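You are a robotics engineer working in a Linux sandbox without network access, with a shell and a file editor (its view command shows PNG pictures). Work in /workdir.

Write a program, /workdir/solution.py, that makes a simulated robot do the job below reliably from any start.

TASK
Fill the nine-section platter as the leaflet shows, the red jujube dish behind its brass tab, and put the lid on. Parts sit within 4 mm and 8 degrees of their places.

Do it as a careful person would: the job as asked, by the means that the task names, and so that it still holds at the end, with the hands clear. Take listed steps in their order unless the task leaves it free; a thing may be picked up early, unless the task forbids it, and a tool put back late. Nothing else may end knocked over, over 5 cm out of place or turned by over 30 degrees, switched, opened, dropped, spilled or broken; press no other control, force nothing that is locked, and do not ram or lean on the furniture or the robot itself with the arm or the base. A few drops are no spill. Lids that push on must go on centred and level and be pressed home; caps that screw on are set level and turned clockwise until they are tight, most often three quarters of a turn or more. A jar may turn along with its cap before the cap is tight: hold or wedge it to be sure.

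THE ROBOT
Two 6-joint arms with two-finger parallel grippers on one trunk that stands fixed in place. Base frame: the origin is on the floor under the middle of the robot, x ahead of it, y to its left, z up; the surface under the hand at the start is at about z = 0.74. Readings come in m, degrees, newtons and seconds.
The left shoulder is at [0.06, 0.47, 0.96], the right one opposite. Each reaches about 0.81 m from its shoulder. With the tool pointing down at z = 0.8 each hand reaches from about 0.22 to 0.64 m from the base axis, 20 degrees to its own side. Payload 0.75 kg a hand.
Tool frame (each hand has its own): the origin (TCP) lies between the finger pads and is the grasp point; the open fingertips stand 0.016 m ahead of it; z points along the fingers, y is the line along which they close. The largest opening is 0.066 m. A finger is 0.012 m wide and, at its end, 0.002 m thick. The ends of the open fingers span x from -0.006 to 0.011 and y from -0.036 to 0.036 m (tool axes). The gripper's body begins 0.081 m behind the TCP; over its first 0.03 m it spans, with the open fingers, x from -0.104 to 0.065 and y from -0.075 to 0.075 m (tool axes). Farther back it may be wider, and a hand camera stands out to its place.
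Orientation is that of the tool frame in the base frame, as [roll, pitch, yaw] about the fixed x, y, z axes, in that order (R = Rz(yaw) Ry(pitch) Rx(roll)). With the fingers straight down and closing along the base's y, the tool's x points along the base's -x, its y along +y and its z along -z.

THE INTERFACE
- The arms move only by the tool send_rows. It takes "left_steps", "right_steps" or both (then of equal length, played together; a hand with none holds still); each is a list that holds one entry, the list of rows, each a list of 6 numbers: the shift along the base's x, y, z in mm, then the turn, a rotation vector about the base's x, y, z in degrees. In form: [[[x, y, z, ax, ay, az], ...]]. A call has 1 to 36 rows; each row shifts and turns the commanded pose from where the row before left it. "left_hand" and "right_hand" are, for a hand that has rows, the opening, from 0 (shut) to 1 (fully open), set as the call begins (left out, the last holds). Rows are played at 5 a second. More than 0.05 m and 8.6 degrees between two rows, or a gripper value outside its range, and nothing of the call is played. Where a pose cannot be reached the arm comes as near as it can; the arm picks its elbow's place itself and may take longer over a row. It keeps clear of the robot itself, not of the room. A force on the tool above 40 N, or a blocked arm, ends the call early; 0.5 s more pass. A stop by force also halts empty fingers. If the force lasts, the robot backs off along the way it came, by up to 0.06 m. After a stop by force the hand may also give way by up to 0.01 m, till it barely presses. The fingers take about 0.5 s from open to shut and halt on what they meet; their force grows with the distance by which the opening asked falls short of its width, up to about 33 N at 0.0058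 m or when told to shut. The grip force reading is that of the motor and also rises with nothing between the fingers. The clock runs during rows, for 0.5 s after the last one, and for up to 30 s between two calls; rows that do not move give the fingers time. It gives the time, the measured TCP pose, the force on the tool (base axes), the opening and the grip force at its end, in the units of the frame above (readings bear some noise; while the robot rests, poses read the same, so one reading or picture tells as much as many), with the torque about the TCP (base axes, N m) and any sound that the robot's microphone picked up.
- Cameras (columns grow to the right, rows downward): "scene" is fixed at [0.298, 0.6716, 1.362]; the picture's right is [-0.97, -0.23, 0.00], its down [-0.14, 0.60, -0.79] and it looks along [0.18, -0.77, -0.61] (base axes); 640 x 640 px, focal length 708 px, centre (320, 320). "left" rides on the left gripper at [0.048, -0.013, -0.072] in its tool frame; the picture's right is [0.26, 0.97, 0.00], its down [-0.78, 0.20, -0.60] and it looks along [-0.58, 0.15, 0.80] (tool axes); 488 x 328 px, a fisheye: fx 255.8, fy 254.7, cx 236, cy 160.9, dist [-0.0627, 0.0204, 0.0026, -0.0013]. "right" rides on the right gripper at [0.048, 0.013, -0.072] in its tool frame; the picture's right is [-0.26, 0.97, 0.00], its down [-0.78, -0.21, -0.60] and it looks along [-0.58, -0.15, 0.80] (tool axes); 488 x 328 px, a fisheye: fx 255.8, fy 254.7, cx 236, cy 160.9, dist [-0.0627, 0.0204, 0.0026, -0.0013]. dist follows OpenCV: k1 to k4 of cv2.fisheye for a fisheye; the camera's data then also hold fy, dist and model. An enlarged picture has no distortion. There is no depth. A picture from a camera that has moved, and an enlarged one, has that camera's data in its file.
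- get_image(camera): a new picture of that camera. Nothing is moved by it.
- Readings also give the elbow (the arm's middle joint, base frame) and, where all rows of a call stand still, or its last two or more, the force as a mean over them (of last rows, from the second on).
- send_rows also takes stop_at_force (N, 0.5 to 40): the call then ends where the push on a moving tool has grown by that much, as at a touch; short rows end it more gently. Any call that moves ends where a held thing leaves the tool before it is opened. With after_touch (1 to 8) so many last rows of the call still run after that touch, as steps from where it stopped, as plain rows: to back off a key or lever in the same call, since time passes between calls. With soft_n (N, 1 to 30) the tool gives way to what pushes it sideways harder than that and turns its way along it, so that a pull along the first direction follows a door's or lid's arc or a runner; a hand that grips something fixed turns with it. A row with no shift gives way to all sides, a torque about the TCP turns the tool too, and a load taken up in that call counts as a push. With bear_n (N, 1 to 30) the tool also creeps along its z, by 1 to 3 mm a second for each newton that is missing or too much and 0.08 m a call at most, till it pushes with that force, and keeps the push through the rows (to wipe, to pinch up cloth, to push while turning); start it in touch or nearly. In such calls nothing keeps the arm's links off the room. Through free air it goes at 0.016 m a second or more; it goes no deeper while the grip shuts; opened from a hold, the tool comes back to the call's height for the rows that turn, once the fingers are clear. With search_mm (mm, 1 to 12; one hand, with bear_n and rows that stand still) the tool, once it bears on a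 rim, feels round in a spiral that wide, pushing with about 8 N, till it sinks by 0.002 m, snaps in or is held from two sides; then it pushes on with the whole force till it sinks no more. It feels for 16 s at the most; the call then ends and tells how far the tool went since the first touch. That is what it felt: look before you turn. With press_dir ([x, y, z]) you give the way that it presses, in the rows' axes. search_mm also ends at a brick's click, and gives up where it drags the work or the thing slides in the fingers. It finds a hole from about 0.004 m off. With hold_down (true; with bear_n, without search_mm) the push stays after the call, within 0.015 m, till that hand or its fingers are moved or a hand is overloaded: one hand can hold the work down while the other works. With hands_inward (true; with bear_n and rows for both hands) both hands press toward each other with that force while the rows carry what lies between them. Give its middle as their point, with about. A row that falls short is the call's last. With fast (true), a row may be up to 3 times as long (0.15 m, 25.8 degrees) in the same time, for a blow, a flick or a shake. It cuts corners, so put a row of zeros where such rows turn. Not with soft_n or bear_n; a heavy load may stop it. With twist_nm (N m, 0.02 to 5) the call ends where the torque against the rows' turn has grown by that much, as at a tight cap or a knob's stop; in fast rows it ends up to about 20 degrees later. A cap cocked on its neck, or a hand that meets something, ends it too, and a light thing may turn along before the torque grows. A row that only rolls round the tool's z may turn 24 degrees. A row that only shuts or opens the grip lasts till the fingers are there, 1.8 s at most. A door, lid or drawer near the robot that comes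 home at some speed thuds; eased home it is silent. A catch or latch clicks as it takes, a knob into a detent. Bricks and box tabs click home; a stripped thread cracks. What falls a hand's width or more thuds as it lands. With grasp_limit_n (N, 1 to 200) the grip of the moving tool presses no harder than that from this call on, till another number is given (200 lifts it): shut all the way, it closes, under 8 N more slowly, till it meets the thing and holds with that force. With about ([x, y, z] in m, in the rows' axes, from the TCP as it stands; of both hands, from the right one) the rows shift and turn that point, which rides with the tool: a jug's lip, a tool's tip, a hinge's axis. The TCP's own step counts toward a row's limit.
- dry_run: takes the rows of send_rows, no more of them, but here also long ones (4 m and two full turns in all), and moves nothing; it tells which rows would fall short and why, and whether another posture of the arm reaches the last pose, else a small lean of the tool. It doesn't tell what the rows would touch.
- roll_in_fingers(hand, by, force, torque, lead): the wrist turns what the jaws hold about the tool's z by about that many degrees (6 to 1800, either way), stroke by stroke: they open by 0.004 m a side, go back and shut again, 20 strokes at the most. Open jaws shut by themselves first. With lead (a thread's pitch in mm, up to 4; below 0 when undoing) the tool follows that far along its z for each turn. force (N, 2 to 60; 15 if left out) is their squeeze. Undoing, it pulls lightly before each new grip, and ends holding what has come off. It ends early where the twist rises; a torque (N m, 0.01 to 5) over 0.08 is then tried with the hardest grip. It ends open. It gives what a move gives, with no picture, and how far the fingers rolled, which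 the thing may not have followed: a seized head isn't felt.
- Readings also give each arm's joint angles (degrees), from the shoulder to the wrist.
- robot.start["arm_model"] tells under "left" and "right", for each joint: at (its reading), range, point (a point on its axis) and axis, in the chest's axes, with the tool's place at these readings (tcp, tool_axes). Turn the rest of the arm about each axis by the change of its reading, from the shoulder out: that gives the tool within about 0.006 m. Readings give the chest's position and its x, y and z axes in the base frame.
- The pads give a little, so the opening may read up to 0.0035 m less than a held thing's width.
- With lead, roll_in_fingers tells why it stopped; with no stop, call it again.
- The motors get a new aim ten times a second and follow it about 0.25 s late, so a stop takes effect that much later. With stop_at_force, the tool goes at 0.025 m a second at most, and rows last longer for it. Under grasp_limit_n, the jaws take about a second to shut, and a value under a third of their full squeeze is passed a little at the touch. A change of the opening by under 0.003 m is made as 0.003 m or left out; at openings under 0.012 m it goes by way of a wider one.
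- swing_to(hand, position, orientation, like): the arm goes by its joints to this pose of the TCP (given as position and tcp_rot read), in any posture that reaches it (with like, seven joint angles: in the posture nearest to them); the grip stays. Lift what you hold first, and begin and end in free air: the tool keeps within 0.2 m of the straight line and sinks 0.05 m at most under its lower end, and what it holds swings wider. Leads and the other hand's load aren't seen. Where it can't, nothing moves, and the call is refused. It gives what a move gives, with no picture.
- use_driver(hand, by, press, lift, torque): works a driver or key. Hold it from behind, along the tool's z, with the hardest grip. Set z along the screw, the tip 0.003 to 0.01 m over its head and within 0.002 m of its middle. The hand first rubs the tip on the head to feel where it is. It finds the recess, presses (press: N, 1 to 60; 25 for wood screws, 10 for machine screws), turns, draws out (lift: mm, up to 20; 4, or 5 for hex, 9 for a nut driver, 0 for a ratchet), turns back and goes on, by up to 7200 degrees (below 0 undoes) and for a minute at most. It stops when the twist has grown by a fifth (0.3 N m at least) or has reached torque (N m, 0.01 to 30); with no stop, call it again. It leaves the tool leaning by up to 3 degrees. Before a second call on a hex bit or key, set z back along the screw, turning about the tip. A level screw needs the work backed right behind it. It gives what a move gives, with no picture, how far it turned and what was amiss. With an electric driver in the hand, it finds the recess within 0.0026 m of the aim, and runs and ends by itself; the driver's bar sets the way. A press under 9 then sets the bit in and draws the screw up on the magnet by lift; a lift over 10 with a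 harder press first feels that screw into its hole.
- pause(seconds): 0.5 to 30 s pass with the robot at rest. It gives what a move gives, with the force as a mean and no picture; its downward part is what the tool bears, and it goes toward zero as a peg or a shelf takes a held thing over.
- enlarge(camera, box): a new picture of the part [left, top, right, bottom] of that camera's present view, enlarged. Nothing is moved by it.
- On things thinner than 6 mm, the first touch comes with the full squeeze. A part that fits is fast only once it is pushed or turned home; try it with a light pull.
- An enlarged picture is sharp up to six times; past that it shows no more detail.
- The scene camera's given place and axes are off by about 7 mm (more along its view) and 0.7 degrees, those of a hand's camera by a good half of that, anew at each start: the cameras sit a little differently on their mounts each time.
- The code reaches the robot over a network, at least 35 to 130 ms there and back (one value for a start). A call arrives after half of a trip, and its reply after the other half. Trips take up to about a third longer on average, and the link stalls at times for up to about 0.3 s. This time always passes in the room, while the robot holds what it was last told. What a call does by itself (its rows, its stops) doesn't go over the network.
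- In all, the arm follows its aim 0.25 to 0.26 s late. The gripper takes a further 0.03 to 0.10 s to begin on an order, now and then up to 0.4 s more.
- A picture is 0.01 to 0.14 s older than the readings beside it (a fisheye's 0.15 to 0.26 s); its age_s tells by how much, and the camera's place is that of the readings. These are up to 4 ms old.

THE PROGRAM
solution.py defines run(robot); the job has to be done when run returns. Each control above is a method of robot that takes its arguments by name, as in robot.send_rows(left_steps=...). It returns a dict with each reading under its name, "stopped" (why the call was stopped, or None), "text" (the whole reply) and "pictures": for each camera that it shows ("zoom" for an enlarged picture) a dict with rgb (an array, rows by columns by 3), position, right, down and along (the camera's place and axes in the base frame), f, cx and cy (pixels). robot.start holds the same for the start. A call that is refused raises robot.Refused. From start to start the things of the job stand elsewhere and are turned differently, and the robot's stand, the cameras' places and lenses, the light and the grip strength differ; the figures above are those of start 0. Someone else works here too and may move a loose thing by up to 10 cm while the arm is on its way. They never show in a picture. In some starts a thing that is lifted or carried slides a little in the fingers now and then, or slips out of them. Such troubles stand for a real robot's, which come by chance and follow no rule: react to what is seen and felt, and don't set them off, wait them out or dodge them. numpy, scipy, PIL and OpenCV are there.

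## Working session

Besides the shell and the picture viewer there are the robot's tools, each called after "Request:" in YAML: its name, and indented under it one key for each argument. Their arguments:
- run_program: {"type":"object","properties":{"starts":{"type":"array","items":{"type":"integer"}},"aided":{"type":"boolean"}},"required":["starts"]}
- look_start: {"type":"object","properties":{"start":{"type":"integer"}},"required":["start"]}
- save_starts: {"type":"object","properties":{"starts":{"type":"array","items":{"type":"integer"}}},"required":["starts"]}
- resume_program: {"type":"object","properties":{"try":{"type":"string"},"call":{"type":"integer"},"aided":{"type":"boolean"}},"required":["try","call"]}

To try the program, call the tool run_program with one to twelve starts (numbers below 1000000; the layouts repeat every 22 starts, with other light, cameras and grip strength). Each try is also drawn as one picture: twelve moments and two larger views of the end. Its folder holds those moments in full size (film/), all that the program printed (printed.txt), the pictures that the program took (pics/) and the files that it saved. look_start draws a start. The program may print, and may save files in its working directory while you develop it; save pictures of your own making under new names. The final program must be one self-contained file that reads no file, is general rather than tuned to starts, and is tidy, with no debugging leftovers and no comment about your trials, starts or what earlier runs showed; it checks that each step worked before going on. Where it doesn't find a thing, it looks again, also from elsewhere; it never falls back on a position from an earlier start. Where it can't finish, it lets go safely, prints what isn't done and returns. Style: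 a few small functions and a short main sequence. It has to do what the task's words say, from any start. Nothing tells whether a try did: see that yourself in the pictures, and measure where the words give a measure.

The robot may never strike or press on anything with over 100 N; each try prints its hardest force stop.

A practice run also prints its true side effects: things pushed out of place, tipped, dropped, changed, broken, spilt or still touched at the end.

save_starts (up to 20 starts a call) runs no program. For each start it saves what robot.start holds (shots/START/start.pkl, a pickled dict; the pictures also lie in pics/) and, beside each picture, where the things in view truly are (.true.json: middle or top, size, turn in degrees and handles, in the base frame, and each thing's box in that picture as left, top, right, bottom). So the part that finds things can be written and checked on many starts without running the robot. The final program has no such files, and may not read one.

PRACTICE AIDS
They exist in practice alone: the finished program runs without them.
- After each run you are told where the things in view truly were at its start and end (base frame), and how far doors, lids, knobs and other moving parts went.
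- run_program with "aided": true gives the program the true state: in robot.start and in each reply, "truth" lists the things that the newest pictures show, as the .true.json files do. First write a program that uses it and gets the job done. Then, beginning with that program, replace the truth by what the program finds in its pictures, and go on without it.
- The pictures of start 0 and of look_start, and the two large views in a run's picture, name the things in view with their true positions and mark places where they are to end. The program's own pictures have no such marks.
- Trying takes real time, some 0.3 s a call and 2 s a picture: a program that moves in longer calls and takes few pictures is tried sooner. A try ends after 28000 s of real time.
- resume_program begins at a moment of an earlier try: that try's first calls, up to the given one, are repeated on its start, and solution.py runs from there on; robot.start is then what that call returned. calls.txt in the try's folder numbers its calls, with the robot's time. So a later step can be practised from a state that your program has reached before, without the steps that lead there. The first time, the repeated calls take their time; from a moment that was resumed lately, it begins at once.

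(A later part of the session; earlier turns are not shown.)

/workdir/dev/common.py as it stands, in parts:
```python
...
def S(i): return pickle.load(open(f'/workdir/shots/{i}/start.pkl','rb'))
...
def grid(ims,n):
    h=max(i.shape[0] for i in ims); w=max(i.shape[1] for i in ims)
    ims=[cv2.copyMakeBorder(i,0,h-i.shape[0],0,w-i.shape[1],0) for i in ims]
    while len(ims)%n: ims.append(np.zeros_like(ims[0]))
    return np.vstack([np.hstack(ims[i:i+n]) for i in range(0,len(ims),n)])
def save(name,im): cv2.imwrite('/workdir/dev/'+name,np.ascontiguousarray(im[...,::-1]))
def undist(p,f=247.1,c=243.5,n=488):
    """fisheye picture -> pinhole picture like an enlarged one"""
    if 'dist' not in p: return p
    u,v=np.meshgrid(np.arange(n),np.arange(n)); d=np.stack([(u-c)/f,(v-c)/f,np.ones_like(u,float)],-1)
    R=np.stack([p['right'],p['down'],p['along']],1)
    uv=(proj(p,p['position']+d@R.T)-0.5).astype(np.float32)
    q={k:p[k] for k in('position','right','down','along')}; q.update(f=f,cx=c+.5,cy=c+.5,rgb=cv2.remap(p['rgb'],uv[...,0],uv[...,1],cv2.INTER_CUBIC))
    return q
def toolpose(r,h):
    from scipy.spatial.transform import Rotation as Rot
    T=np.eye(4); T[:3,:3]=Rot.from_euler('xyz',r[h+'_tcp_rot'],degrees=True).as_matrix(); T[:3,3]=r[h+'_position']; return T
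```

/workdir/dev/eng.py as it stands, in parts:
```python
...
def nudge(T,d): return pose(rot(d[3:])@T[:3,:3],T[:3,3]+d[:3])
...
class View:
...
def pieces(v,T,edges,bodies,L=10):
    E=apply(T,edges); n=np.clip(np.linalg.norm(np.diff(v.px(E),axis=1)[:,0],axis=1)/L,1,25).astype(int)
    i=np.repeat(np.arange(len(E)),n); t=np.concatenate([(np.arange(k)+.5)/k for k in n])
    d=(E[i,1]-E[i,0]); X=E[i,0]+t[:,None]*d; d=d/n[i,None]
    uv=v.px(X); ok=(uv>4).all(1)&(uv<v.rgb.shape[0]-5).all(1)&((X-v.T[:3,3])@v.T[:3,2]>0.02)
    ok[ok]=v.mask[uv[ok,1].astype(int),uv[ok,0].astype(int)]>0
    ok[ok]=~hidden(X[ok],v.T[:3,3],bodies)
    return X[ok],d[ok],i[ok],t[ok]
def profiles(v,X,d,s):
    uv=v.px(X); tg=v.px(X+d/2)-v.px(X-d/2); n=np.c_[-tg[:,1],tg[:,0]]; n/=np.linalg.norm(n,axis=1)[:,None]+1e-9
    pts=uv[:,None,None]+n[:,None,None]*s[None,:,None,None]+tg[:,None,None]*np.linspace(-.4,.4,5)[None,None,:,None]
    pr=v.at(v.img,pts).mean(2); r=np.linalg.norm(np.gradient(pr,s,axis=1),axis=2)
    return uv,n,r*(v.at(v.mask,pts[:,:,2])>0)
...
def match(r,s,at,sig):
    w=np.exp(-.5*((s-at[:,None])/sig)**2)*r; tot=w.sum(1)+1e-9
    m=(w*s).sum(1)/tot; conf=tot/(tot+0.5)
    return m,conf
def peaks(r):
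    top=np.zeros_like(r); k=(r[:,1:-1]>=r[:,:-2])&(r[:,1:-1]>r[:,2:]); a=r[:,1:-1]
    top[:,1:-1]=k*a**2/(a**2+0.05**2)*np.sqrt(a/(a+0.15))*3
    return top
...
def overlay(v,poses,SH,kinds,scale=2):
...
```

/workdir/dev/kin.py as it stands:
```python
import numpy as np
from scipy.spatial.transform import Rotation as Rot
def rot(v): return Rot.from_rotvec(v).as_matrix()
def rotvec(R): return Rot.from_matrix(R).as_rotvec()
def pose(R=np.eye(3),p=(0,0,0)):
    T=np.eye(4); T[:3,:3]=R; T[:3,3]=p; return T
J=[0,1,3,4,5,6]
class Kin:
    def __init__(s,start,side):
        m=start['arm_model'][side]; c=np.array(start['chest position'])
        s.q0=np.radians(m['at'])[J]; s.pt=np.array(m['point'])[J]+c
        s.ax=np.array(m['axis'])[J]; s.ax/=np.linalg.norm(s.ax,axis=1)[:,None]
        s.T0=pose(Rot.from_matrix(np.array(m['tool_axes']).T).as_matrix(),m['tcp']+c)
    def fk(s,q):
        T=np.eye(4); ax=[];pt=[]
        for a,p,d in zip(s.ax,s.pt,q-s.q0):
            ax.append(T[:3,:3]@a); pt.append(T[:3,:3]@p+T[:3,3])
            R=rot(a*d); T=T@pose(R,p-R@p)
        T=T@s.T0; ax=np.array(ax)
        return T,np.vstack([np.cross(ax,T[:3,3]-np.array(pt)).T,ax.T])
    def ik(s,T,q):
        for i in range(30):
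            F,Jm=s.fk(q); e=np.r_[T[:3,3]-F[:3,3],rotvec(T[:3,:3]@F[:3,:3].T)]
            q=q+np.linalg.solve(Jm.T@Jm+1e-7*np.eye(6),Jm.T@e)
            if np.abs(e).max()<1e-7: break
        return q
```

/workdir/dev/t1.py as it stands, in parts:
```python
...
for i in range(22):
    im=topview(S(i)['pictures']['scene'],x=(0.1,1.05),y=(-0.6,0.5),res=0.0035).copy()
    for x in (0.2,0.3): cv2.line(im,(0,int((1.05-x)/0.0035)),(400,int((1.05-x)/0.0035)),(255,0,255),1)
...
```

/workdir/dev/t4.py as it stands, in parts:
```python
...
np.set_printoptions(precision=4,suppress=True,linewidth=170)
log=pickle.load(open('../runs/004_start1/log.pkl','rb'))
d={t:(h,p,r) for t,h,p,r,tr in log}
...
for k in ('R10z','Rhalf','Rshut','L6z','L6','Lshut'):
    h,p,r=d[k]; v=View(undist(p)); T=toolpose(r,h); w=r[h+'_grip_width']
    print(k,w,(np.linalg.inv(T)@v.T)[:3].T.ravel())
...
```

View /workdir/dev/a.png

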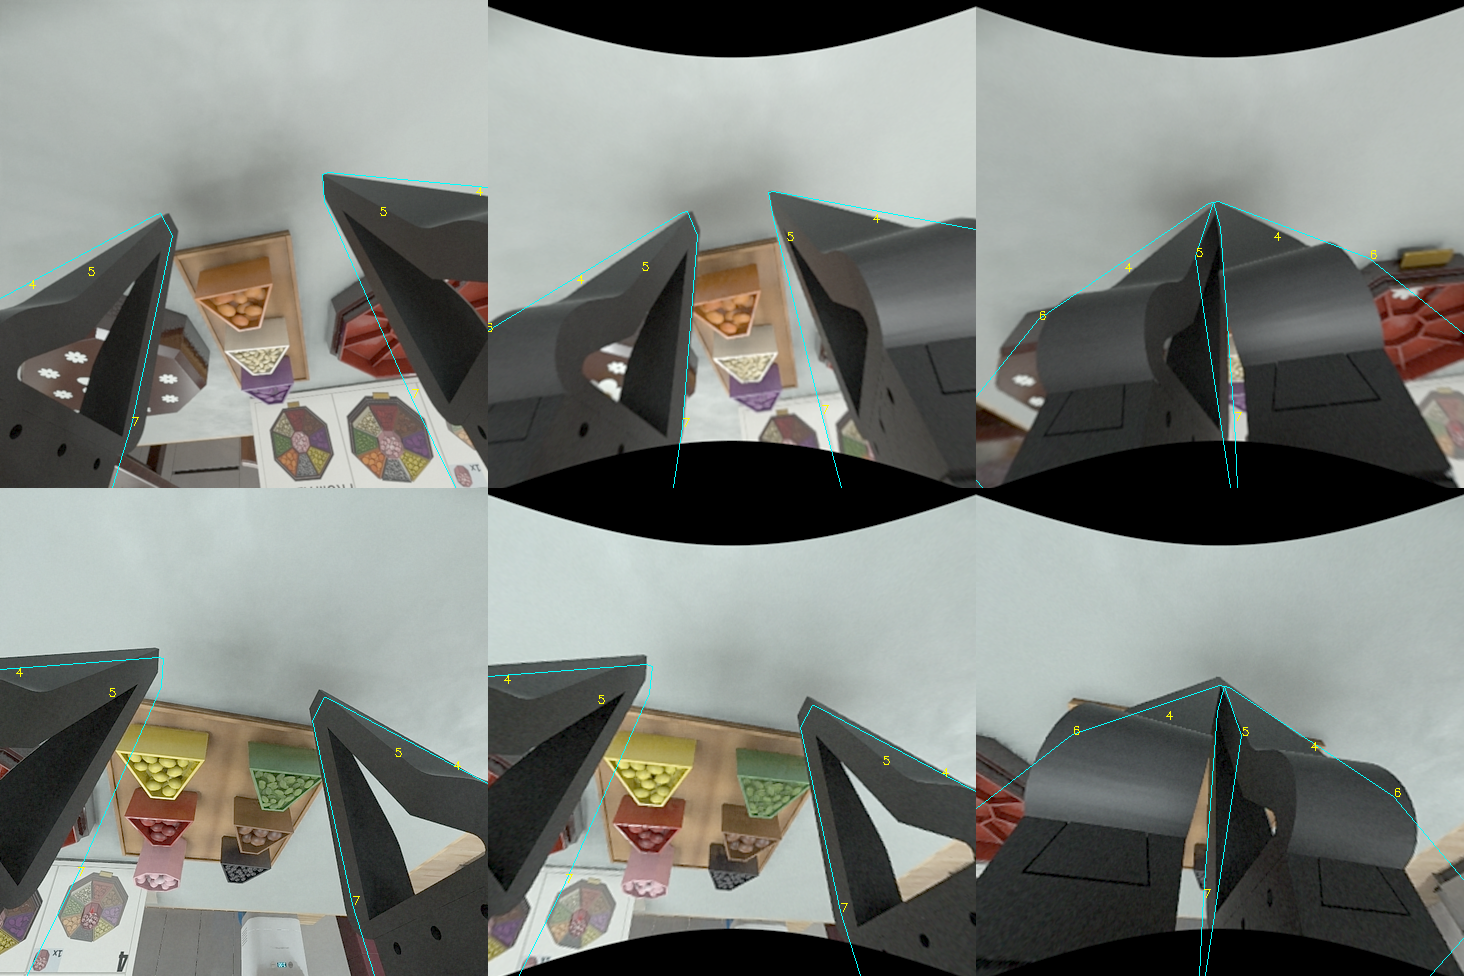

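```bash
cd /workdir/dev; cat > t5.py <<'E'
from common import *; from eng import *
np.set_printoptions(precision=2,suppress=True,linewidth=170)
log=pickle.load(open('../runs/004_start1/log.pkl','rb'))
d={t:(h,p,r) for t,h,p,r,tr in log}
items=[]
def add(key,h,p,r):
    v=View(undist(p)); v.T=np.linalg.inv(toolpose(r,h))@v.T; v.T0=v.T.copy(); items.append((key,v,r[h+'_grip_width']))
for k in ('R10z','Rhalf','Rshut','Rshutz','R1z','L6z','Lshut'):
    h,p,r=d[k]; add((1,h),h,p,r)
for i in range(2,40):
    s=S(i)
    for h in('left','right'): add((i,h),h,s['pictures'][h],s)
keys=sorted(set(k for k,_,_ in items)); cam={k:np.zeros(6) for k in keys}
g=np.array([6,-6,0,1.5,10,8,-9,1.0])  # xa, xb, y inner at tip, thickness, Cx, Cy, Dx, Dy
def edges(g,w):
    A=[g[0],g[2],16];B=[g[1],g[2],16];A2=[g[0],g[2]+g[3],16];C=[g[4],g[5],-10];D=[g[6],g[7],-20]
    E=np.array([[A,B],[A2,C],[B,D]])/1000+[0,w/2,0]
    return np.vstack([E,E*[1,-1,1]])
for sig in (8,6,4,3,2,2,1.5,1,1,1):
    N=len(g)+6*len(keys); H=np.zeros((N,N)); b=np.zeros(N); rs=[]
    for key,v,w in items:
        v.T=nudge(v.T0,cam[key]); E=edges(g,w); X,dd,ei,t=pieces(v,np.eye(4),E,[],6 if v.f<300 else 15)
        if w<0.01: k=ei%3==1; X,dd,ei,t=X[k],dd[k],ei[k],t[k]
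        s=np.arange(-3*sig-2,3*sig+2,.25); uv,n,r=profiles(v,X,dd,s); r=peaks(r*0.3); m,c=match(r,s,np.zeros(len(X)),sig)
        Jm=np.zeros((len(X),N)); o=len(g)+6*keys.index(key); Jm[:,o:o+6]=-jac(v,X,n,v.T[:3,3]); Jx=jac(v,X,n,0)[:,:3]
        for j in range(len(g)):
            dE=edges(g+np.eye(len(g))[j],w)-E; Jm[:,j]=(Jx*(dE[ei,0]*(1-t[:,None])+dE[ei,1]*t[:,None])).sum(1)
        c=c/sig**2*(5 if key[0]==1 else 1); H+=Jm.T@(c[:,None]*Jm); b+=Jm.T@(c*m); rs.append(np.median(np.abs(m)))
    pr=np.r_[np.full(len(g),1/5.**2),np.tile(np.r_[[1/.0025**2]*3,[1/.004**2]*3],len(keys))]
    x=np.linalg.solve(H+np.diag(pr),b-pr*np.r_[np.zeros(len(g)),np.concatenate([cam[k] for k in keys])])
    g=g+x[:len(g)]
    for j,k in enumerate(keys): cam[k]=cam[k]+x[len(g)+6*j:len(g)+6*j+6]
    print(sig,g,np.median(rs),max(rs))
C=np.array([cam[k] for k in keys]); C[:,:3]*=1000; C[:,3:]=np.degrees(C[:,3:])
print(C[0::2].mean(0),C[1::2].mean(0),C.std(0),np.abs(C).max(0)); print(C[:2])
ims=[]
for key,v,w in items[:13]:
    v.T=nudge(v.T0,cam[key]); im=overlay(v,{'f':np.eye(4)},{'f':(edges(g,w),[])},{'f':'f'},2)
    ims.append(im[280:680,180:800])
save('a.png',grid(ims[:12],3))
E
python3 t5.py
```

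```text
8 [ 7.   -5.32 -0.36  0.58 11.98  6.63 -9.99  2.04] 3.1490901709596564 11.037037449487766
6 [  7.29  -4.67  -0.53   0.29  12.92   6.64 -11.13   2.71] 2.190622352419833 6.265784136924168
4 [  7.67  -4.21  -0.44  -0.3   12.82   7.97 -12.38   3.14] 1.508877693070162 4.490312122726788
3 [  7.89  -3.69  -0.21  -1.    12.23  10.44 -13.77   3.47] 1.2547446279199008 3.44735212865537
2 [  7.7   -3.03  -0.12  -0.63  12.12  11.84 -14.19   3.42] 0.9804600117001859 1.9843888316040386
2 [  7.45  -2.67  -0.05   0.04  12.33  12.09 -14.27   3.32] 0.7690036622703502 2.7985352979447096
1.5 [  7.34  -2.25  -0.11   0.76  12.64  11.96 -14.06   3.12] 0.5914543177507633 2.140895249114504
1 [  7.53  -1.86  -0.26   1.06  12.9   12.04 -13.81   2.91] 0.4620573343061348 1.2718524676411214
1 [  7.63  -1.8   -0.29   1.08  13.03  12.05 -13.76   2.85] 0.34523714237619824 1.5755065581258674
1 [  7.71  -1.78  -0.31   1.16  13.15  11.98 -13.75   2.83] 0.2720392146339182 1.2375961809695009
[0.02 0.14 1.75 0.   0.01 0.01] [-0.03  0.21  0.98 -0.04  0.01  0.01] [2.29 1.73 2.86 0.13 0.06 0.2 ] [6.65 3.8  9.83 0.4  0.18 0.58]
[[-0.43  3.21 -2.19  0.13  0.12  0.  ]
 [ 4.1  -1.08 -4.44 -0.35 -0.11  0.45]]
```

View /workdir/dev/a.png

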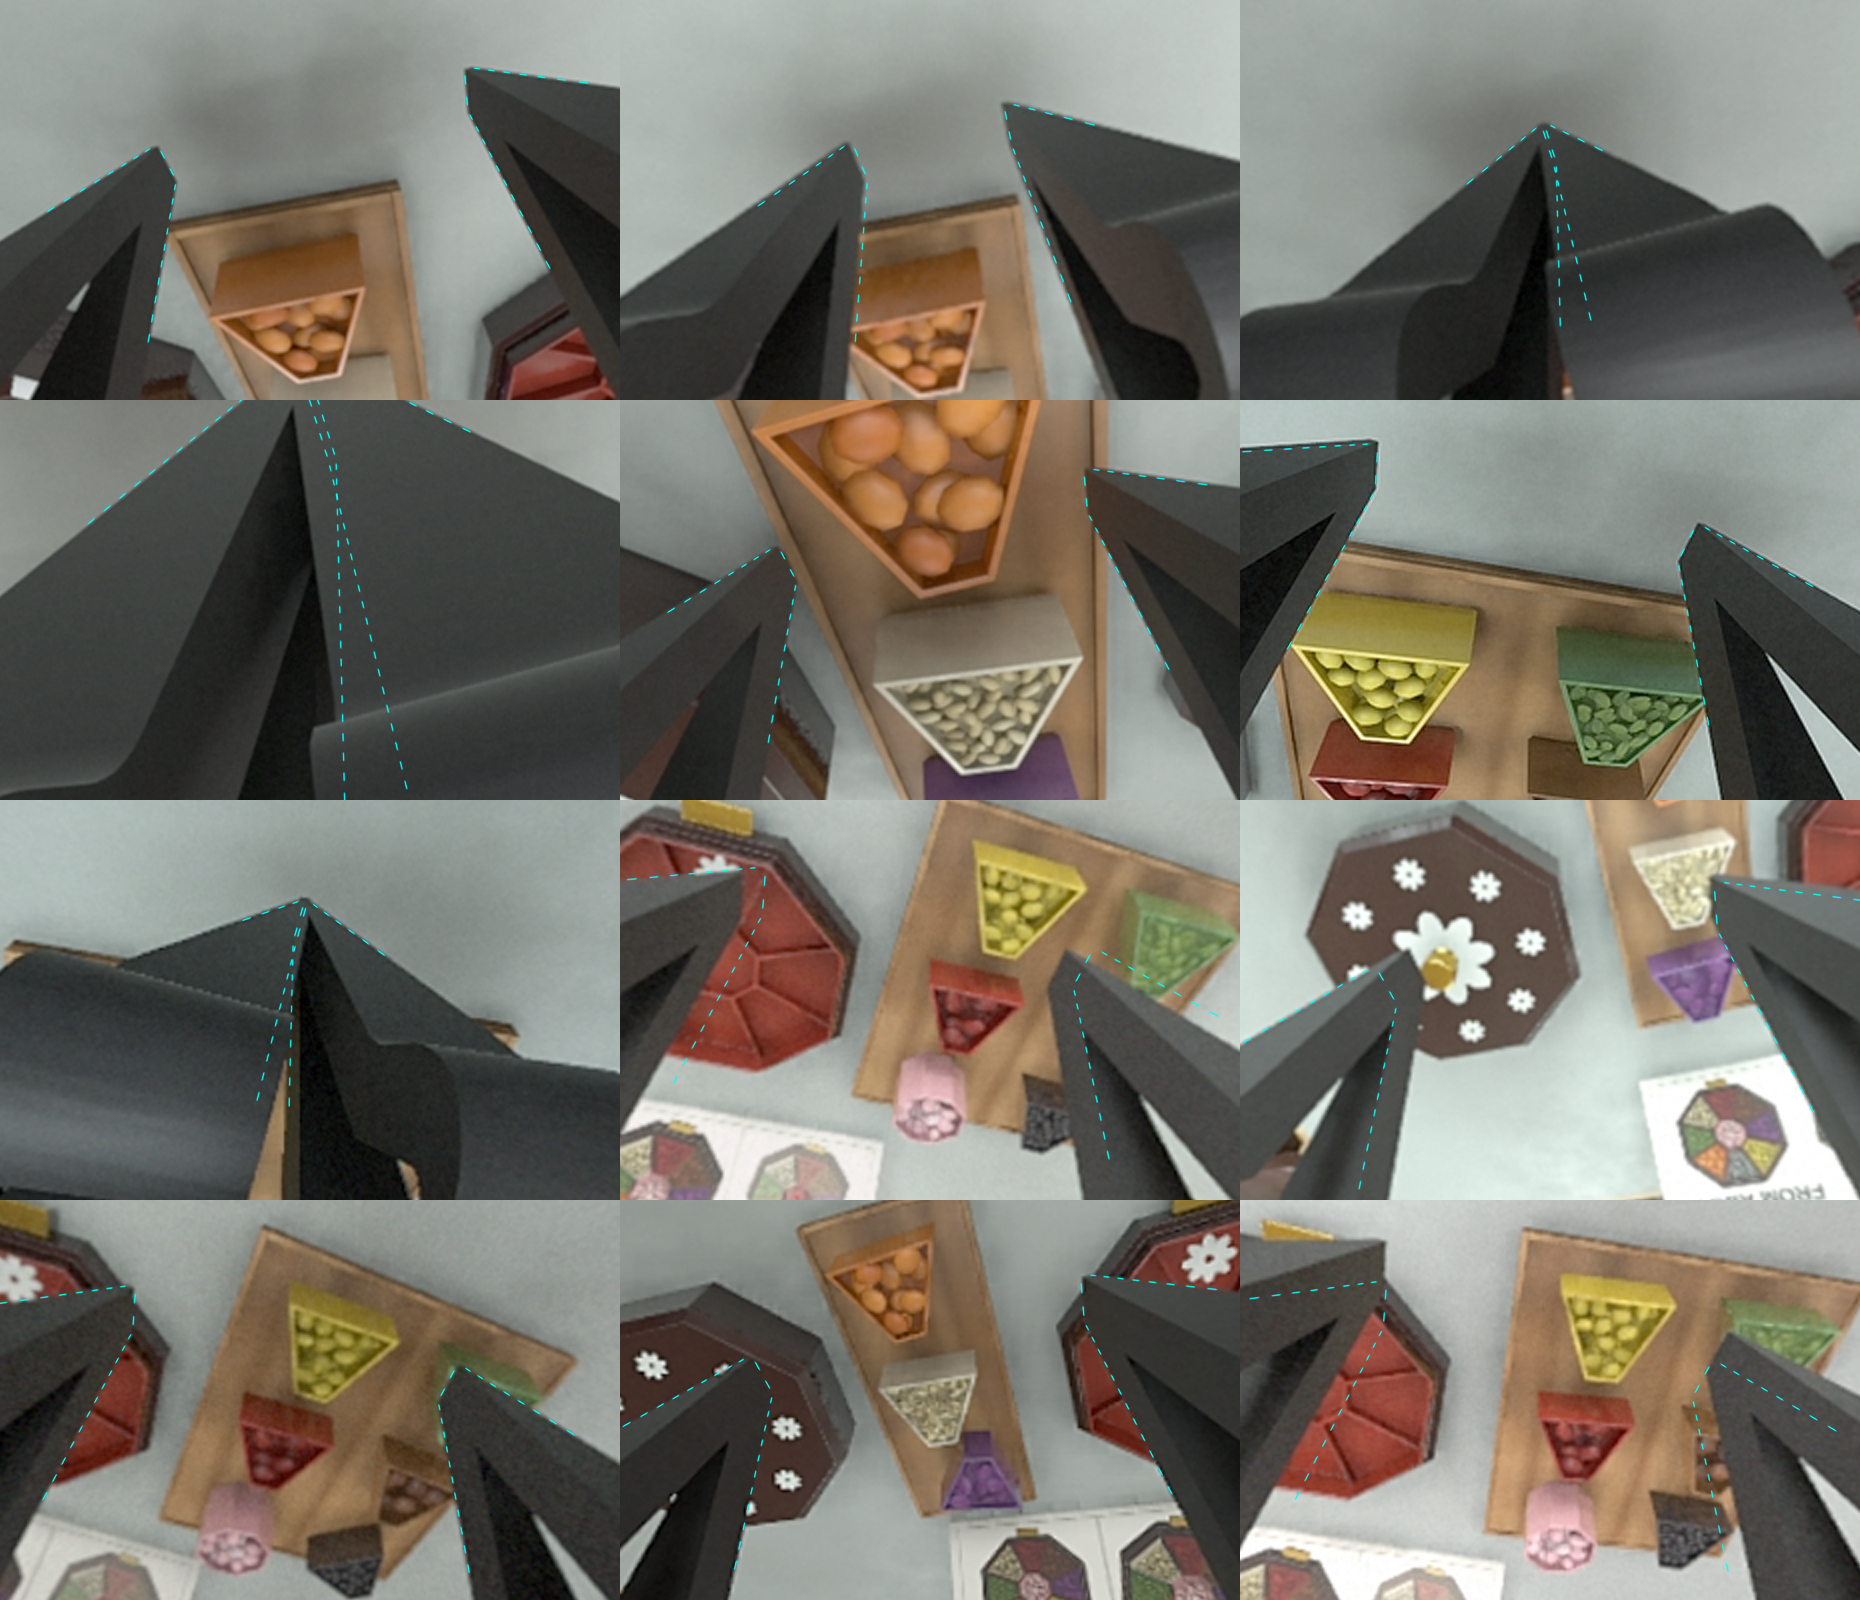

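```bash
cd /workdir; cat dev/kin.py > solution.py; cat >> solution.py <<'E'
import pickle
def Rt(yaw,lean=0):
    return (Rot.from_euler('z',yaw,degrees=True)*Rot.from_euler('y',180-lean,degrees=True)).as_matrix()
def run(robot):
    st={'r':robot.start}; log=[]; mv=[]
    K={h:Kin(robot.start,h) for h in('left','right')}
    rd=lambda h:pose(Rot.from_euler('xyz',st['r'][h+'_tcp_rot'],degrees=True).as_matrix(),st['r'][h+'_position'])
    q=lambda h:K[h].ik(rd(h),np.radians(st['r'][h+'_joint angles'])[J])
    cmd={h:rd(h) for h in K}
    def go(T,hold=2,tag='',grip=None):
        D={h:np.r_[(T[h][:3,3]-cmd[h][:3,3])*1000,np.degrees(rotvec(T[h][:3,:3]@cmd[h][:3,:3].T))] for h in T}
        n=int(max(2,*[max(np.ceil(np.linalg.norm(d[:3])/30),np.ceil(np.linalg.norm(d[3:])/7)) for d in D.values()]))
        kw={h+'_steps':[[list(map(float,d/n))]*n+[[0]*6]*hold] for h,d in D.items()}
        if grip is not None: kw.update({h+'_hand':grip for h in D})
        st['r']=robot.send_rows(**kw); cmd.update(T)
        if st['r']['stopped']: print(tag,st['r']['stopped'])
        for h in T: mv.append((tag,h,q(h),K[h].ik(cmd[h],q(h)),st['r'][h+'_force']))
    def pic(h,tag,box=(72,0,400,328)):
        r=robot.enlarge(camera=h,box=list(box))
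        log.append((tag,h,r['pictures']['zoom'],{k:v for k,v in st['r'].items() if k!='pictures'},r.get('truth')))
    def both(p,yaw,lean): return {'right':pose(Rt(yaw,lean),p),'left':pose(Rt(-yaw,lean),np.array(p)*[1,-1,1])}
    def wiggle(tag):
        q0={h:K[h].ik(cmd[h],q(h)) for h in K}; A=np.radians([1,-2.6,2,1,2,1])
        for sg in (1,-1,1,0): go({h:K[h].fk(q0[h]+sg*A)[0] for h in K},tag=f'{tag} {sg}',hold=1)
    go(both([0.33,-0.30,1.0],0,0))
    go(both([0.27,-0.30,0.85],80,-10)); wiggle('cal')
    for g in (0.0,0.5,1.0):
        go(cmd.copy(),hold=4,grip=g)
        for h in K: pic(h,f'cal{g}')
    go(both([0.27,-0.45,0.95],0,0)); wiggle('park'); pic('scene','park',(0,0,640,640))
    go(both([0.40,-0.24,0.98],0,25)); wiggle('survey')
    for h in K: pic(h,'survey')
    tr={t['name']:t for t in robot.start['truth']}
    c=np.array(tr['eight-sided platter']['centre'])
    off=c-[0.533,-0.04,0.757]
    for k,(p,y,l) in enumerate([([0.43,-0.22,0.86],90,0),([0.50,-0.22,0.86],45,0),([0.50,-0.24,0.86],-70,0),([0.60,-0.22,0.87],20,28)]):
        T=both(p,y,l)
        for h in T: T[h][:3,3]+=off*[0.3,1,0]
        go(T); wiggle(f'p{k}')
        for h in K: pic(h,f'p{k}')
    go(both([0.40,-0.3,0.95],0,0))
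    go({'right':pose(Rt(40,15),[0.47,-0.09,0.87]+off*[0.3,0.3,0])}); pic('right','plat')
    go({'right':pose(Rt(0,0),[0.5,-0.42,0.9]+off*[1,1,0])}); pic('right','lid')
    go({'left':pose(Rt(-40,15),[0.47,0.04,0.87]+off*[0.3,0.3,0])}); pic('left','plat')
    pickle.dump((log,mv,robot.start['truth']),open('log.pkl','wb'))
E
```

```text
(no output)
```

Request:
run_program:
  starts: [0,2,3,4,6,7]
  aided: true

```text
start 0: the program ran to its end; ended at 77 s after 63 calls; force stops 0; side effects: none; picture: runs/005_start0/film.png
truly, at the start (base frame, m): eight-sided platter middle [0.534, -0.045, 0.757], turned -87.0 degrees; jujube dish middle [0.525, 0.16, 0.767], turned -87.0 degrees; pine nut dish middle [0.539, -0.239, 0.767], turned -96.0 degrees; pumpkin seed dish middle [0.431, 0.27, 0.767], turned -88.0 degrees; persimmon dish middle [0.445, -0.235, 0.767], turned -89.0 degrees; black bean dish middle [0.619, 0.27, 0.767], turned -94.0 degrees; ginkgo dish middle [0.437, 0.14, 0.767], turned 100.0 degrees; sweet potato dish middle [0.633, -0.243, 0.767], turned -89.0 degrees; chestnut dish middle [0.525, 0.27, 0.767], turned -94.0 degrees; rice sweet dish middle [0.608, 0.149, 0.775], turned 152.0 degrees; platter lid middle [0.52, -0.425, 0.779], turned -90.0 degrees; slim dish tray middle [0.539, -0.239, 0.745], turned -92.0 degrees; wide dish tray middle [0.525, 0.215, 0.745], turned -90.0 degrees
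truly, at the end (base frame, m): eight-sided platter middle [0.534, -0.045, 0.757], turned -87.0 degrees; jujube dish middle [0.525, 0.16, 0.767], turned -87.0 degrees; pine nut dish middle [0.539, -0.239, 0.767], turned -96.0 degrees; pumpkin seed dish middle [0.431, 0.27, 0.767], turned -88.0 degrees; persimmon dish middle [0.445, -0.235, 0.767], turned -89.0 degrees; black bean dish middle [0.619, 0.27, 0.767], turned -94.0 degrees; ginkgo dish middle [0.437, 0.14, 0.767], turned 100.0 degrees; sweet potato dish middle [0.633, -0.243, 0.767], turned -89.0 degrees; chestnut dish middle [0.525, 0.27, 0.767], turned -94.0 degrees; rice sweet dish middle [0.608, 0.149, 0.775], turned 152.0 degrees; platter lid middle [0.52, -0.425, 0.779], turned -90.0 degrees; wide dish tray middle [0.525, 0.215, 0.745], turned -90.0 degrees; slim dish tray middle [0.539, -0.239, 0.745], turned -92.0 degrees; nine-section platter leaflet middle [0.807, -0.045, 0.873], turned -92.0 degrees

start 2: the program ran to its end; ended at 78 s after 63 calls; force stops 0; side effects: none; picture: runs/005_start2/film.png
truly, at the start (base frame, m): eight-sided platter middle [0.523, -0.088, 0.757], turned -90.0 degrees; jujube dish middle [0.516, 0.105, 0.767], turned -89.0 degrees; pine nut dish middle [0.51, -0.273, 0.767], turned -93.0 degrees; pumpkin seed dish middle [0.426, 0.219, 0.767], turned -90.0 degrees; persimmon dish middle [0.416, -0.274, 0.767], turned -86.0 degrees; black bean dish middle [0.614, 0.212, 0.767], turned -96.0 degrees; ginkgo dish middle [0.422, 0.109, 0.767], turned -90.0 degrees; sweet potato dish middle [0.604, -0.271, 0.767], turned -86.0 degrees; chestnut dish middle [0.52, 0.215, 0.767], turned -96.0 degrees; rice sweet dish middle [0.61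, 0.102, 0.775], turned -90.0 degrees; platter lid middle [0.516, -0.467, 0.779], turned -92.0 degrees; wide dish tray middle [0.518, 0.16, 0.745], turned -92.0 degrees; slim dish tray middle [0.51, -0.273, 0.745], turned -89.0 degrees
truly, at the end (base frame, m): eight-sided platter middle [0.523, -0.088, 0.757], turned -90.0 degrees; jujube dish middle [0.516, 0.105, 0.767], turned -89.0 degrees; pine nut dish middle [0.51, -0.273, 0.767], turned -93.0 degrees; pumpkin seed dish middle [0.426, 0.219, 0.767], turned -90.0 degrees; persimmon dish middle [0.416, -0.274, 0.767], turned -86.0 degrees; black bean dish middle [0.614, 0.212, 0.767], turned -96.0 degrees; ginkgo dish middle [0.422, 0.109, 0.767], turned -90.0 degrees; sweet potato dish middle [0.604, -0.271, 0.767], turned -86.0 degrees; chestnut dish middle [0.52, 0.215, 0.767], turned -96.0 degrees; rice sweet dish middle [0.61, 0.102, 0.775], turned -90.0 degrees; platter lid middle [0.516, -0.467, 0.779], turned -92.0 degrees; wide dish tray middle [0.518, 0.16, 0.745], turned -92.0 degrees; slim dish tray middle [0.51, -0.273, 0.745], turned -89.0 degrees; nine-section platter leaflet middle [0.824, -0.128, 0.873], turned -90.0 degrees

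start 3: the program ran to its end; ended at 78 s after 63 calls; force stops 0; side effects: none; picture: runs/005_start3/film.png
truly, at the start (base frame, m): eight-sided platter middle [0.531, -0.037, 0.757], turned -86.0 degrees; jujube dish middle [0.525, 0.16, 0.767], turned -87.0 degrees; pine nut dish middle [0.535, -0.242, 0.767], turned -92.0 degrees; pumpkin seed dish middle [0.431, 0.27, 0.767], turned -88.0 degrees; persimmon dish middle [0.441, -0.246, 0.767], turned -85.0 degrees; black bean dish middle [0.636, 0.278, 0.767], turned -50.0 degrees; ginkgo dish middle [0.431, 0.16, 0.767], turned -88.0 degrees; sweet potato dish middle [0.613, -0.222, 0.767], turned 82.0 degrees; chestnut dish middle [0.525, 0.27, 0.767], turned -94.0 degrees; rice sweet dish middle [0.619, 0.16, 0.775], turned -88.0 degrees; platter lid middle [0.52, -0.425, 0.779], turned -90.0 degrees; slim dish tray middle [0.535, -0.242, 0.745], turned -88.0 degrees; wide dish tray middle [0.525, 0.215, 0.745], turned -90.0 degrees
truly, at the end (base frame, m): eight-sided platter middle [0.531, -0.037, 0.757], turned -86.0 degrees; jujube dish middle [0.525, 0.16, 0.767], turned -87.0 degrees; pine nut dish middle [0.535, -0.242, 0.767], turned -92.0 degrees; pumpkin seed dish middle [0.431, 0.27, 0.767], turned -88.0 degrees; persimmon dish middle [0.441, -0.246, 0.767], turned -85.0 degrees; black bean dish middle [0.636, 0.278, 0.767], turned -50.0 degrees; ginkgo dish middle [0.431, 0.16, 0.767], turned -88.0 degrees; sweet potato dish middle [0.613, -0.222, 0.767], turned 82.0 degrees; chestnut dish middle [0.525, 0.27, 0.767], turned -94.0 degrees; rice sweet dish middle [0.619, 0.16, 0.775], turned -88.0 degrees; platter lid middle [0.52, -0.425, 0.779], turned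 -90.0 degrees; wide dish tray middle [0.525, 0.215, 0.745], turned -90.0 degrees; slim dish tray middle [0.535, -0.242, 0.745], turned -88.0 degrees; nine-section platter leaflet middle [0.806, -0.063, 0.873], turned -93.0 degrees

start 4: the program ran to its end; ended at 80 s after 63 calls; force stops 0; side effects: none; picture: runs/005_start4/film.png
truly, at the start (base frame, m): eight-sided platter middle [0.533, -0.051, 0.757], turned -90.0 degrees; jujube dish middle [0.529, 0.161, 0.767], turned -82.0 degrees; pine nut dish middle [0.525, -0.23, 0.767], turned -94.0 degrees; pumpkin seed dish middle [0.426, 0.263, 0.767], turned -83.0 degrees; persimmon dish middle [0.431, -0.23, 0.767], turned -87.0 degrees; black bean dish middle [0.613, 0.279, 0.767], turned -89.0 degrees; ginkgo dish middle [0.435, 0.153, 0.767], turned -83.0 degrees; sweet potato dish middle [0.628, -0.256, 0.767], turned -116.0 degrees; chestnut dish middle [0.52, 0.271, 0.767], turned -89.0 degrees; rice sweet dish middle [0.623, 0.169, 0.775], turned -83.0 degrees; platter lid middle [0.52, -0.425, 0.779], turned -90.0 degrees; wide dish tray middle [0.524, 0.216, 0.745], turned -85.0 degrees; slim dish tray middle [0.525, -0.23, 0.745], turned -90.0 degrees
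truly, at the end (base frame, m): eight-sided platter middle [0.533, -0.051, 0.757], turned -90.0 degrees; jujube dish middle [0.529, 0.161, 0.767], turned -82.0 degrees; pine nut dish middle [0.525, -0.23, 0.767], turned -94.0 degrees; pumpkin seed dish middle [0.426, 0.263, 0.767], turned -83.0 degrees; persimmon dish middle [0.431, -0.23, 0.767], turned -87.0 degrees; black bean dish middle [0.613, 0.279, 0.767], turned -89.0 degrees; ginkgo dish middle [0.435, 0.153, 0.767], turned -83.0 degrees; sweet potato dish middle [0.628, -0.256, 0.767], turned -116.0 degrees; chestnut dish middle [0.52, 0.271, 0.767], turned -89.0 degrees; rice sweet dish middle [0.623, 0.169, 0.775], turned -83.0 degrees; platter lid middle [0.52, -0.425, 0.779], turned -90.0 degrees; wide dish tray middle [0.524, 0.216, 0.745], turned -85.0 degrees; slim dish tray middle [0.525, -0.23, 0.745], turned -90.0 degrees; nine-section platter leaflet middle [0.823, -0.071, 0.873], turned -90.0 degrees

start 6: the program ran to its end; ended at 78 s after 63 calls; force stops 0; side effects: none; picture: runs/005_start6/film.png
truly, at the start (base frame, m): eight-sided platter middle [0.563, -0.099, 0.757], turned -89.0 degrees; jujube dish middle [0.565, 0.107, 0.767], turned -91.0 degrees; pine nut dish middle [0.575, -0.28, 0.767], turned -94.0 degrees; pumpkin seed dish middle [0.481, 0.22, 0.767], turned -88.0 degrees; persimmon dish middle [0.481, -0.28, 0.767], turned -87.0 degrees; black bean dish middle [0.669, 0.22, 0.767], turned -94.0 degrees; ginkgo dish middle [0.479, 0.097, 0.767], turned 79.0 degrees; sweet potato dish middle [0.669, -0.28, 0.767], turned -87.0 degrees; chestnut dish middle [0.575, 0.22, 0.767], turned -94.0 degrees; rice sweet dish middle [0.669, 0.11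, 0.775], turned -88.0 degrees; platter lid middle [0.567, -0.476, 0.779], turned -84.0 degrees; slim dish tray middle [0.575, -0.28, 0.745], turned -90.0 degrees; wide dish tray middle [0.575, 0.165, 0.745], turned -90.0 degrees
truly, at the end (base frame, m): eight-sided platter middle [0.563, -0.099, 0.757], turned -89.0 degrees; jujube dish middle [0.565, 0.107, 0.767], turned -91.0 degrees; pine nut dish middle [0.575, -0.28, 0.767], turned -94.0 degrees; pumpkin seed dish middle [0.481, 0.22, 0.767], turned -88.0 degrees; persimmon dish middle [0.481, -0.28, 0.767], turned -87.0 degrees; black bean dish middle [0.669, 0.22, 0.767], turned -94.0 degrees; ginkgo dish middle [0.479, 0.097, 0.767], turned 79.0 degrees; sweet potato dish middle [0.669, -0.28, 0.767], turned -87.0 degrees; chestnut dish middle [0.575, 0.22, 0.767], turned -94.0 degrees; rice sweet dish middle [0.669, 0.11, 0.775], turned -88.0 degrees; platter lid middle [0.567, -0.476, 0.779], turned -84.0 degrees; wide dish tray middle [0.575, 0.165, 0.745], turned -90.0 degrees; slim dish tray middle [0.575, -0.28, 0.745], turned -90.0 degrees; nine-section platter leaflet middle [0.838, -0.105, 0.873], turned -89.0 degrees

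start 7: the program ran to its end; ended at 83 s after 63 calls; force stops 0; side effects: none; picture: runs/005_start7/film.png
truly, at the start (base frame, m): eight-sided platter middle [0.532, -0.046, 0.757], turned -92.0 degrees; jujube dish middle [0.525, 0.16, 0.767], turned -87.0 degrees; pine nut dish middle [0.508, -0.234, 0.767], turned -92.0 degrees; pumpkin seed dish middle [0.431, 0.27, 0.767], turned -88.0 degrees; persimmon dish middle [0.414, -0.236, 0.767], turned -85.0 degrees; black bean dish middle [0.619, 0.27, 0.767], turned -94.0 degrees; ginkgo dish middle [0.431, 0.16, 0.767], turned -88.0 degrees; sweet potato dish middle [0.602, -0.231, 0.767], turned -85.0 degrees; chestnut dish middle [0.525, 0.27, 0.767], turned -94.0 degrees; rice sweet dish middle [0.619, 0.16, 0.775], turned -88.0 degrees; platter lid middle [0.552, -0.425, 0.779], turned -89.0 degrees; slim dish tray middle [0.508, -0.234, 0.745], turned -88.0 degrees; wide dish tray middle [0.525, 0.215, 0.745], turned -90.0 degrees
truly, at the end (base frame, m): eight-sided platter middle [0.532, -0.046, 0.757], turned -92.0 degrees; jujube dish middle [0.525, 0.16, 0.767], turned -87.0 degrees; pine nut dish middle [0.508, -0.234, 0.767], turned -92.0 degrees; pumpkin seed dish middle [0.431, 0.27, 0.767], turned -88.0 degrees; persimmon dish middle [0.414, -0.236, 0.767], turned -85.0 degrees; black bean dish middle [0.619, 0.27, 0.767], turned -94.0 degrees; ginkgo dish middle [0.431, 0.16, 0.767], turned -88.0 degrees; sweet potato dish middle [0.602, -0.231, 0.767], turned -85.0 degrees; chestnut dish middle [0.525, 0.27, 0.767], turned -94.0 degrees; rice sweet dish middle [0.619, 0.16, 0.775], turned -88.0 degrees; platter lid middle [0.552, -0.425, 0.779], turned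 -89.0 degrees; wide dish tray middle [0.525, 0.215, 0.745], turned -90.0 degrees; slim dish tray middle [0.508, -0.234, 0.745], turned -88.0 degrees; nine-section platter leaflet middle [0.796, -0.008, 0.873], turned -86.0 degrees
```

```bash
ls /workdir/runs
```

```text
003_start1
004_start1
005_start0
005_start2
005_start3
005_start4
005_start6
005_start7
```

```bash
cd /workdir/dev; cat > t6.py <<'E'
from common import *; from eng import *
np.set_printoptions(precision=2,suppress=True,linewidth=170)
for tag in ('cal','park','survey','p0','p1','p2','p3'):
  for h in('right','left'):
    B=[];C=[]
    for i in (0,2,3,4,6,7):
        log,mv,tr=pickle.load(open(f'../runs/005_start{i}/log.pkl','rb'))
        m=[(q,qc) for t,hh,q,qc,F in mv if hh==h and t.startswith(tag+' ')]
        lag=[np.degrees(qc-q) for q,qc in m]
        B.append((lag[2]-lag[1])/2*[1,-1,1,1,1,1]); C.append((lag[2]+lag[1])/2)
    print(tag,h,np.degrees(m[3][0]).round(0),'band',np.mean(B,0),'sd',np.std(B,0),'mid',np.mean(C,0))
    if tag=='p1': print(np.array(B))
E
python3 t6.py
cat > t7.py <<'E'
from common import *; from eng import *
ims=[]
for i,tags in ((0,('cal1.0','survey','park')),(2,('cal1.0','survey','park')),(6,('p3','plat','lid'))):
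    log,mv,tr=pickle.load(open(f'../runs/005_start{i}/log.pkl','rb'))
    ims+=[cv2.resize(p['rgb'],(380,380),interpolation=cv2.INTER_AREA) for t,h,p,r,_ in log if t in tags]
save('a.png',grid(ims,5))
E
python3 t7.py
```

```text
cal right [ 43.   3. 130.  -6.  55. -33.] band [0.22 0.76 0.38 0.18 0.29 0.11] sd [0.08 0.08 0.08 0.11 0.1  0.15] mid [ 0.56  0.45 -0.07 -1.18 -0.86  1.44]
cal left [ 43.   3. 130.  -5.  57. -34.] band [0.18 0.8  0.43 0.31 0.31 0.05] sd [0.12 0.11 0.09 0.09 0.09 0.19] mid [ 0.94  0.81  0.44 -1.65 -2.22  2.13]
park right [  5. -26. 136.   1.  70.   5.] band [ 0.03  0.47  0.51  0.2   0.1  -0.03] sd [0.09 0.15 0.14 0.07 0.15 0.14] mid [ 0.44  0.83  0.07 -0.49 -0.79  0.66]
park left [  4. -26. 135.   1.  71.   3.] band [0.17 0.51 0.35 0.22 0.3  0.09] sd [0.15 0.1  0.14 0.09 0.11 0.19] mid [ 1.12  0.72  0.74 -1.14 -1.53  1.57]
survey right [ 42.  -1. 110. -21.  54.  52.] band [0.19 0.9  0.51 0.06 0.18 0.22] sd [0.06 0.13 0.15 0.07 0.16 0.22] mid [-0.09 -0.06 -0.62  0.24  0.31 -0.12]
survey left [ 42.  -1. 110. -20.  54.  51.] band [ 0.06  0.87  0.43  0.34  0.25 -0.09] sd [0.07 0.11 0.09 0.09 0.11 0.17] mid [ 0.22  0.47 -0.34 -0.65  0.02  1.01]
p0 right [ 33.  24.  96.   1.  61. -58.] band [0.19 1.   0.4  0.18 0.34 0.14] sd [0.09 0.08 0.14 0.04 0.13 0.11] mid [ 0.6  -0.47 -0.24 -1.21 -0.84  1.2 ]
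p0 left [ 34.  26.  92.   1.  64. -56.] band [0.16 1.02 0.34 0.23 0.32 0.11] sd [0.03 0.1  0.14 0.09 0.16 0.06] mid [ 0.57 -0.77  0.58 -1.34 -2.    1.19]
p1 right [ 29.  35.  78.   1.  68. -16.] band [0.16 1.15 0.46 0.12 0.27 0.14] sd [0.06 0.1  0.11 0.04 0.09 0.14] mid [ 0.3  -0.34 -1.05 -0.85  0.36  0.61]
[[ 0.08  1.17  0.42  0.16  0.17 -0.04]
 [ 0.12  1.15  0.53  0.14  0.23  0.16]
 [ 0.17  1.3   0.66  0.11  0.16  0.2 ]
 [ 0.16  1.24  0.39  0.1   0.3   0.16]
 [ 0.17  1.02  0.32  0.15  0.4  -0.01]
 [ 0.28  1.02  0.41  0.05  0.35  0.37]]
p1 left [ 30.  36.  74.   2.  71. -16.] band [0.14 1.15 0.37 0.19 0.34 0.1 ] sd [0.05 0.05 0.13 0.09 0.12 0.08] mid [ 0.52 -0.53 -0.29 -1.28 -0.7   0.98]
[[ 0.15  1.16  0.45  0.17  0.2   0.14]
 [ 0.23  1.17  0.55  0.24  0.26  0.15]
 [ 0.14  1.19  0.34  0.14  0.47  0.2 ]
 [ 0.06  1.2   0.38  0.36  0.53 -0.06]
 [ 0.16  1.04  0.11  0.14  0.26  0.11]
 [ 0.12  1.14  0.37  0.1   0.3   0.07]]
p2 right [28. 33. 80. -1. 68. 98.] band [0.14 1.13 0.47 0.11 0.2  0.19] sd [0.07 0.12 0.17 0.11 0.18 0.12] mid [-0.39 -0.58 -0.71  1.06  0.   -0.66]
p2 left [28. 33. 79. -1. 67. 98.] band [0.1  1.27 0.6  0.18 0.2  0.08] sd [0.04 0.13 0.14 0.06 0.1  0.11] mid [-0.24 -0.01 -1.13  0.91  0.26 -0.45]
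p3 right [25. 35. 80. -3. 37.  7.] band [0.1  1.18 0.46 0.24 0.19 0.04] sd [0.07 0.07 0.14 0.25 0.19 0.16] mid [ 0.29 -0.52 -1.58 -0.96  1.12  1.25]
p3 left [26. 35. 79. -2. 39.  6.] band [0.16 1.19 0.39 0.21 0.29 0.03] sd [0.03 0.11 0.25 0.1  0.19 0.15] mid [ 0.42  0.   -1.6  -1.68  0.56  1.84]
```

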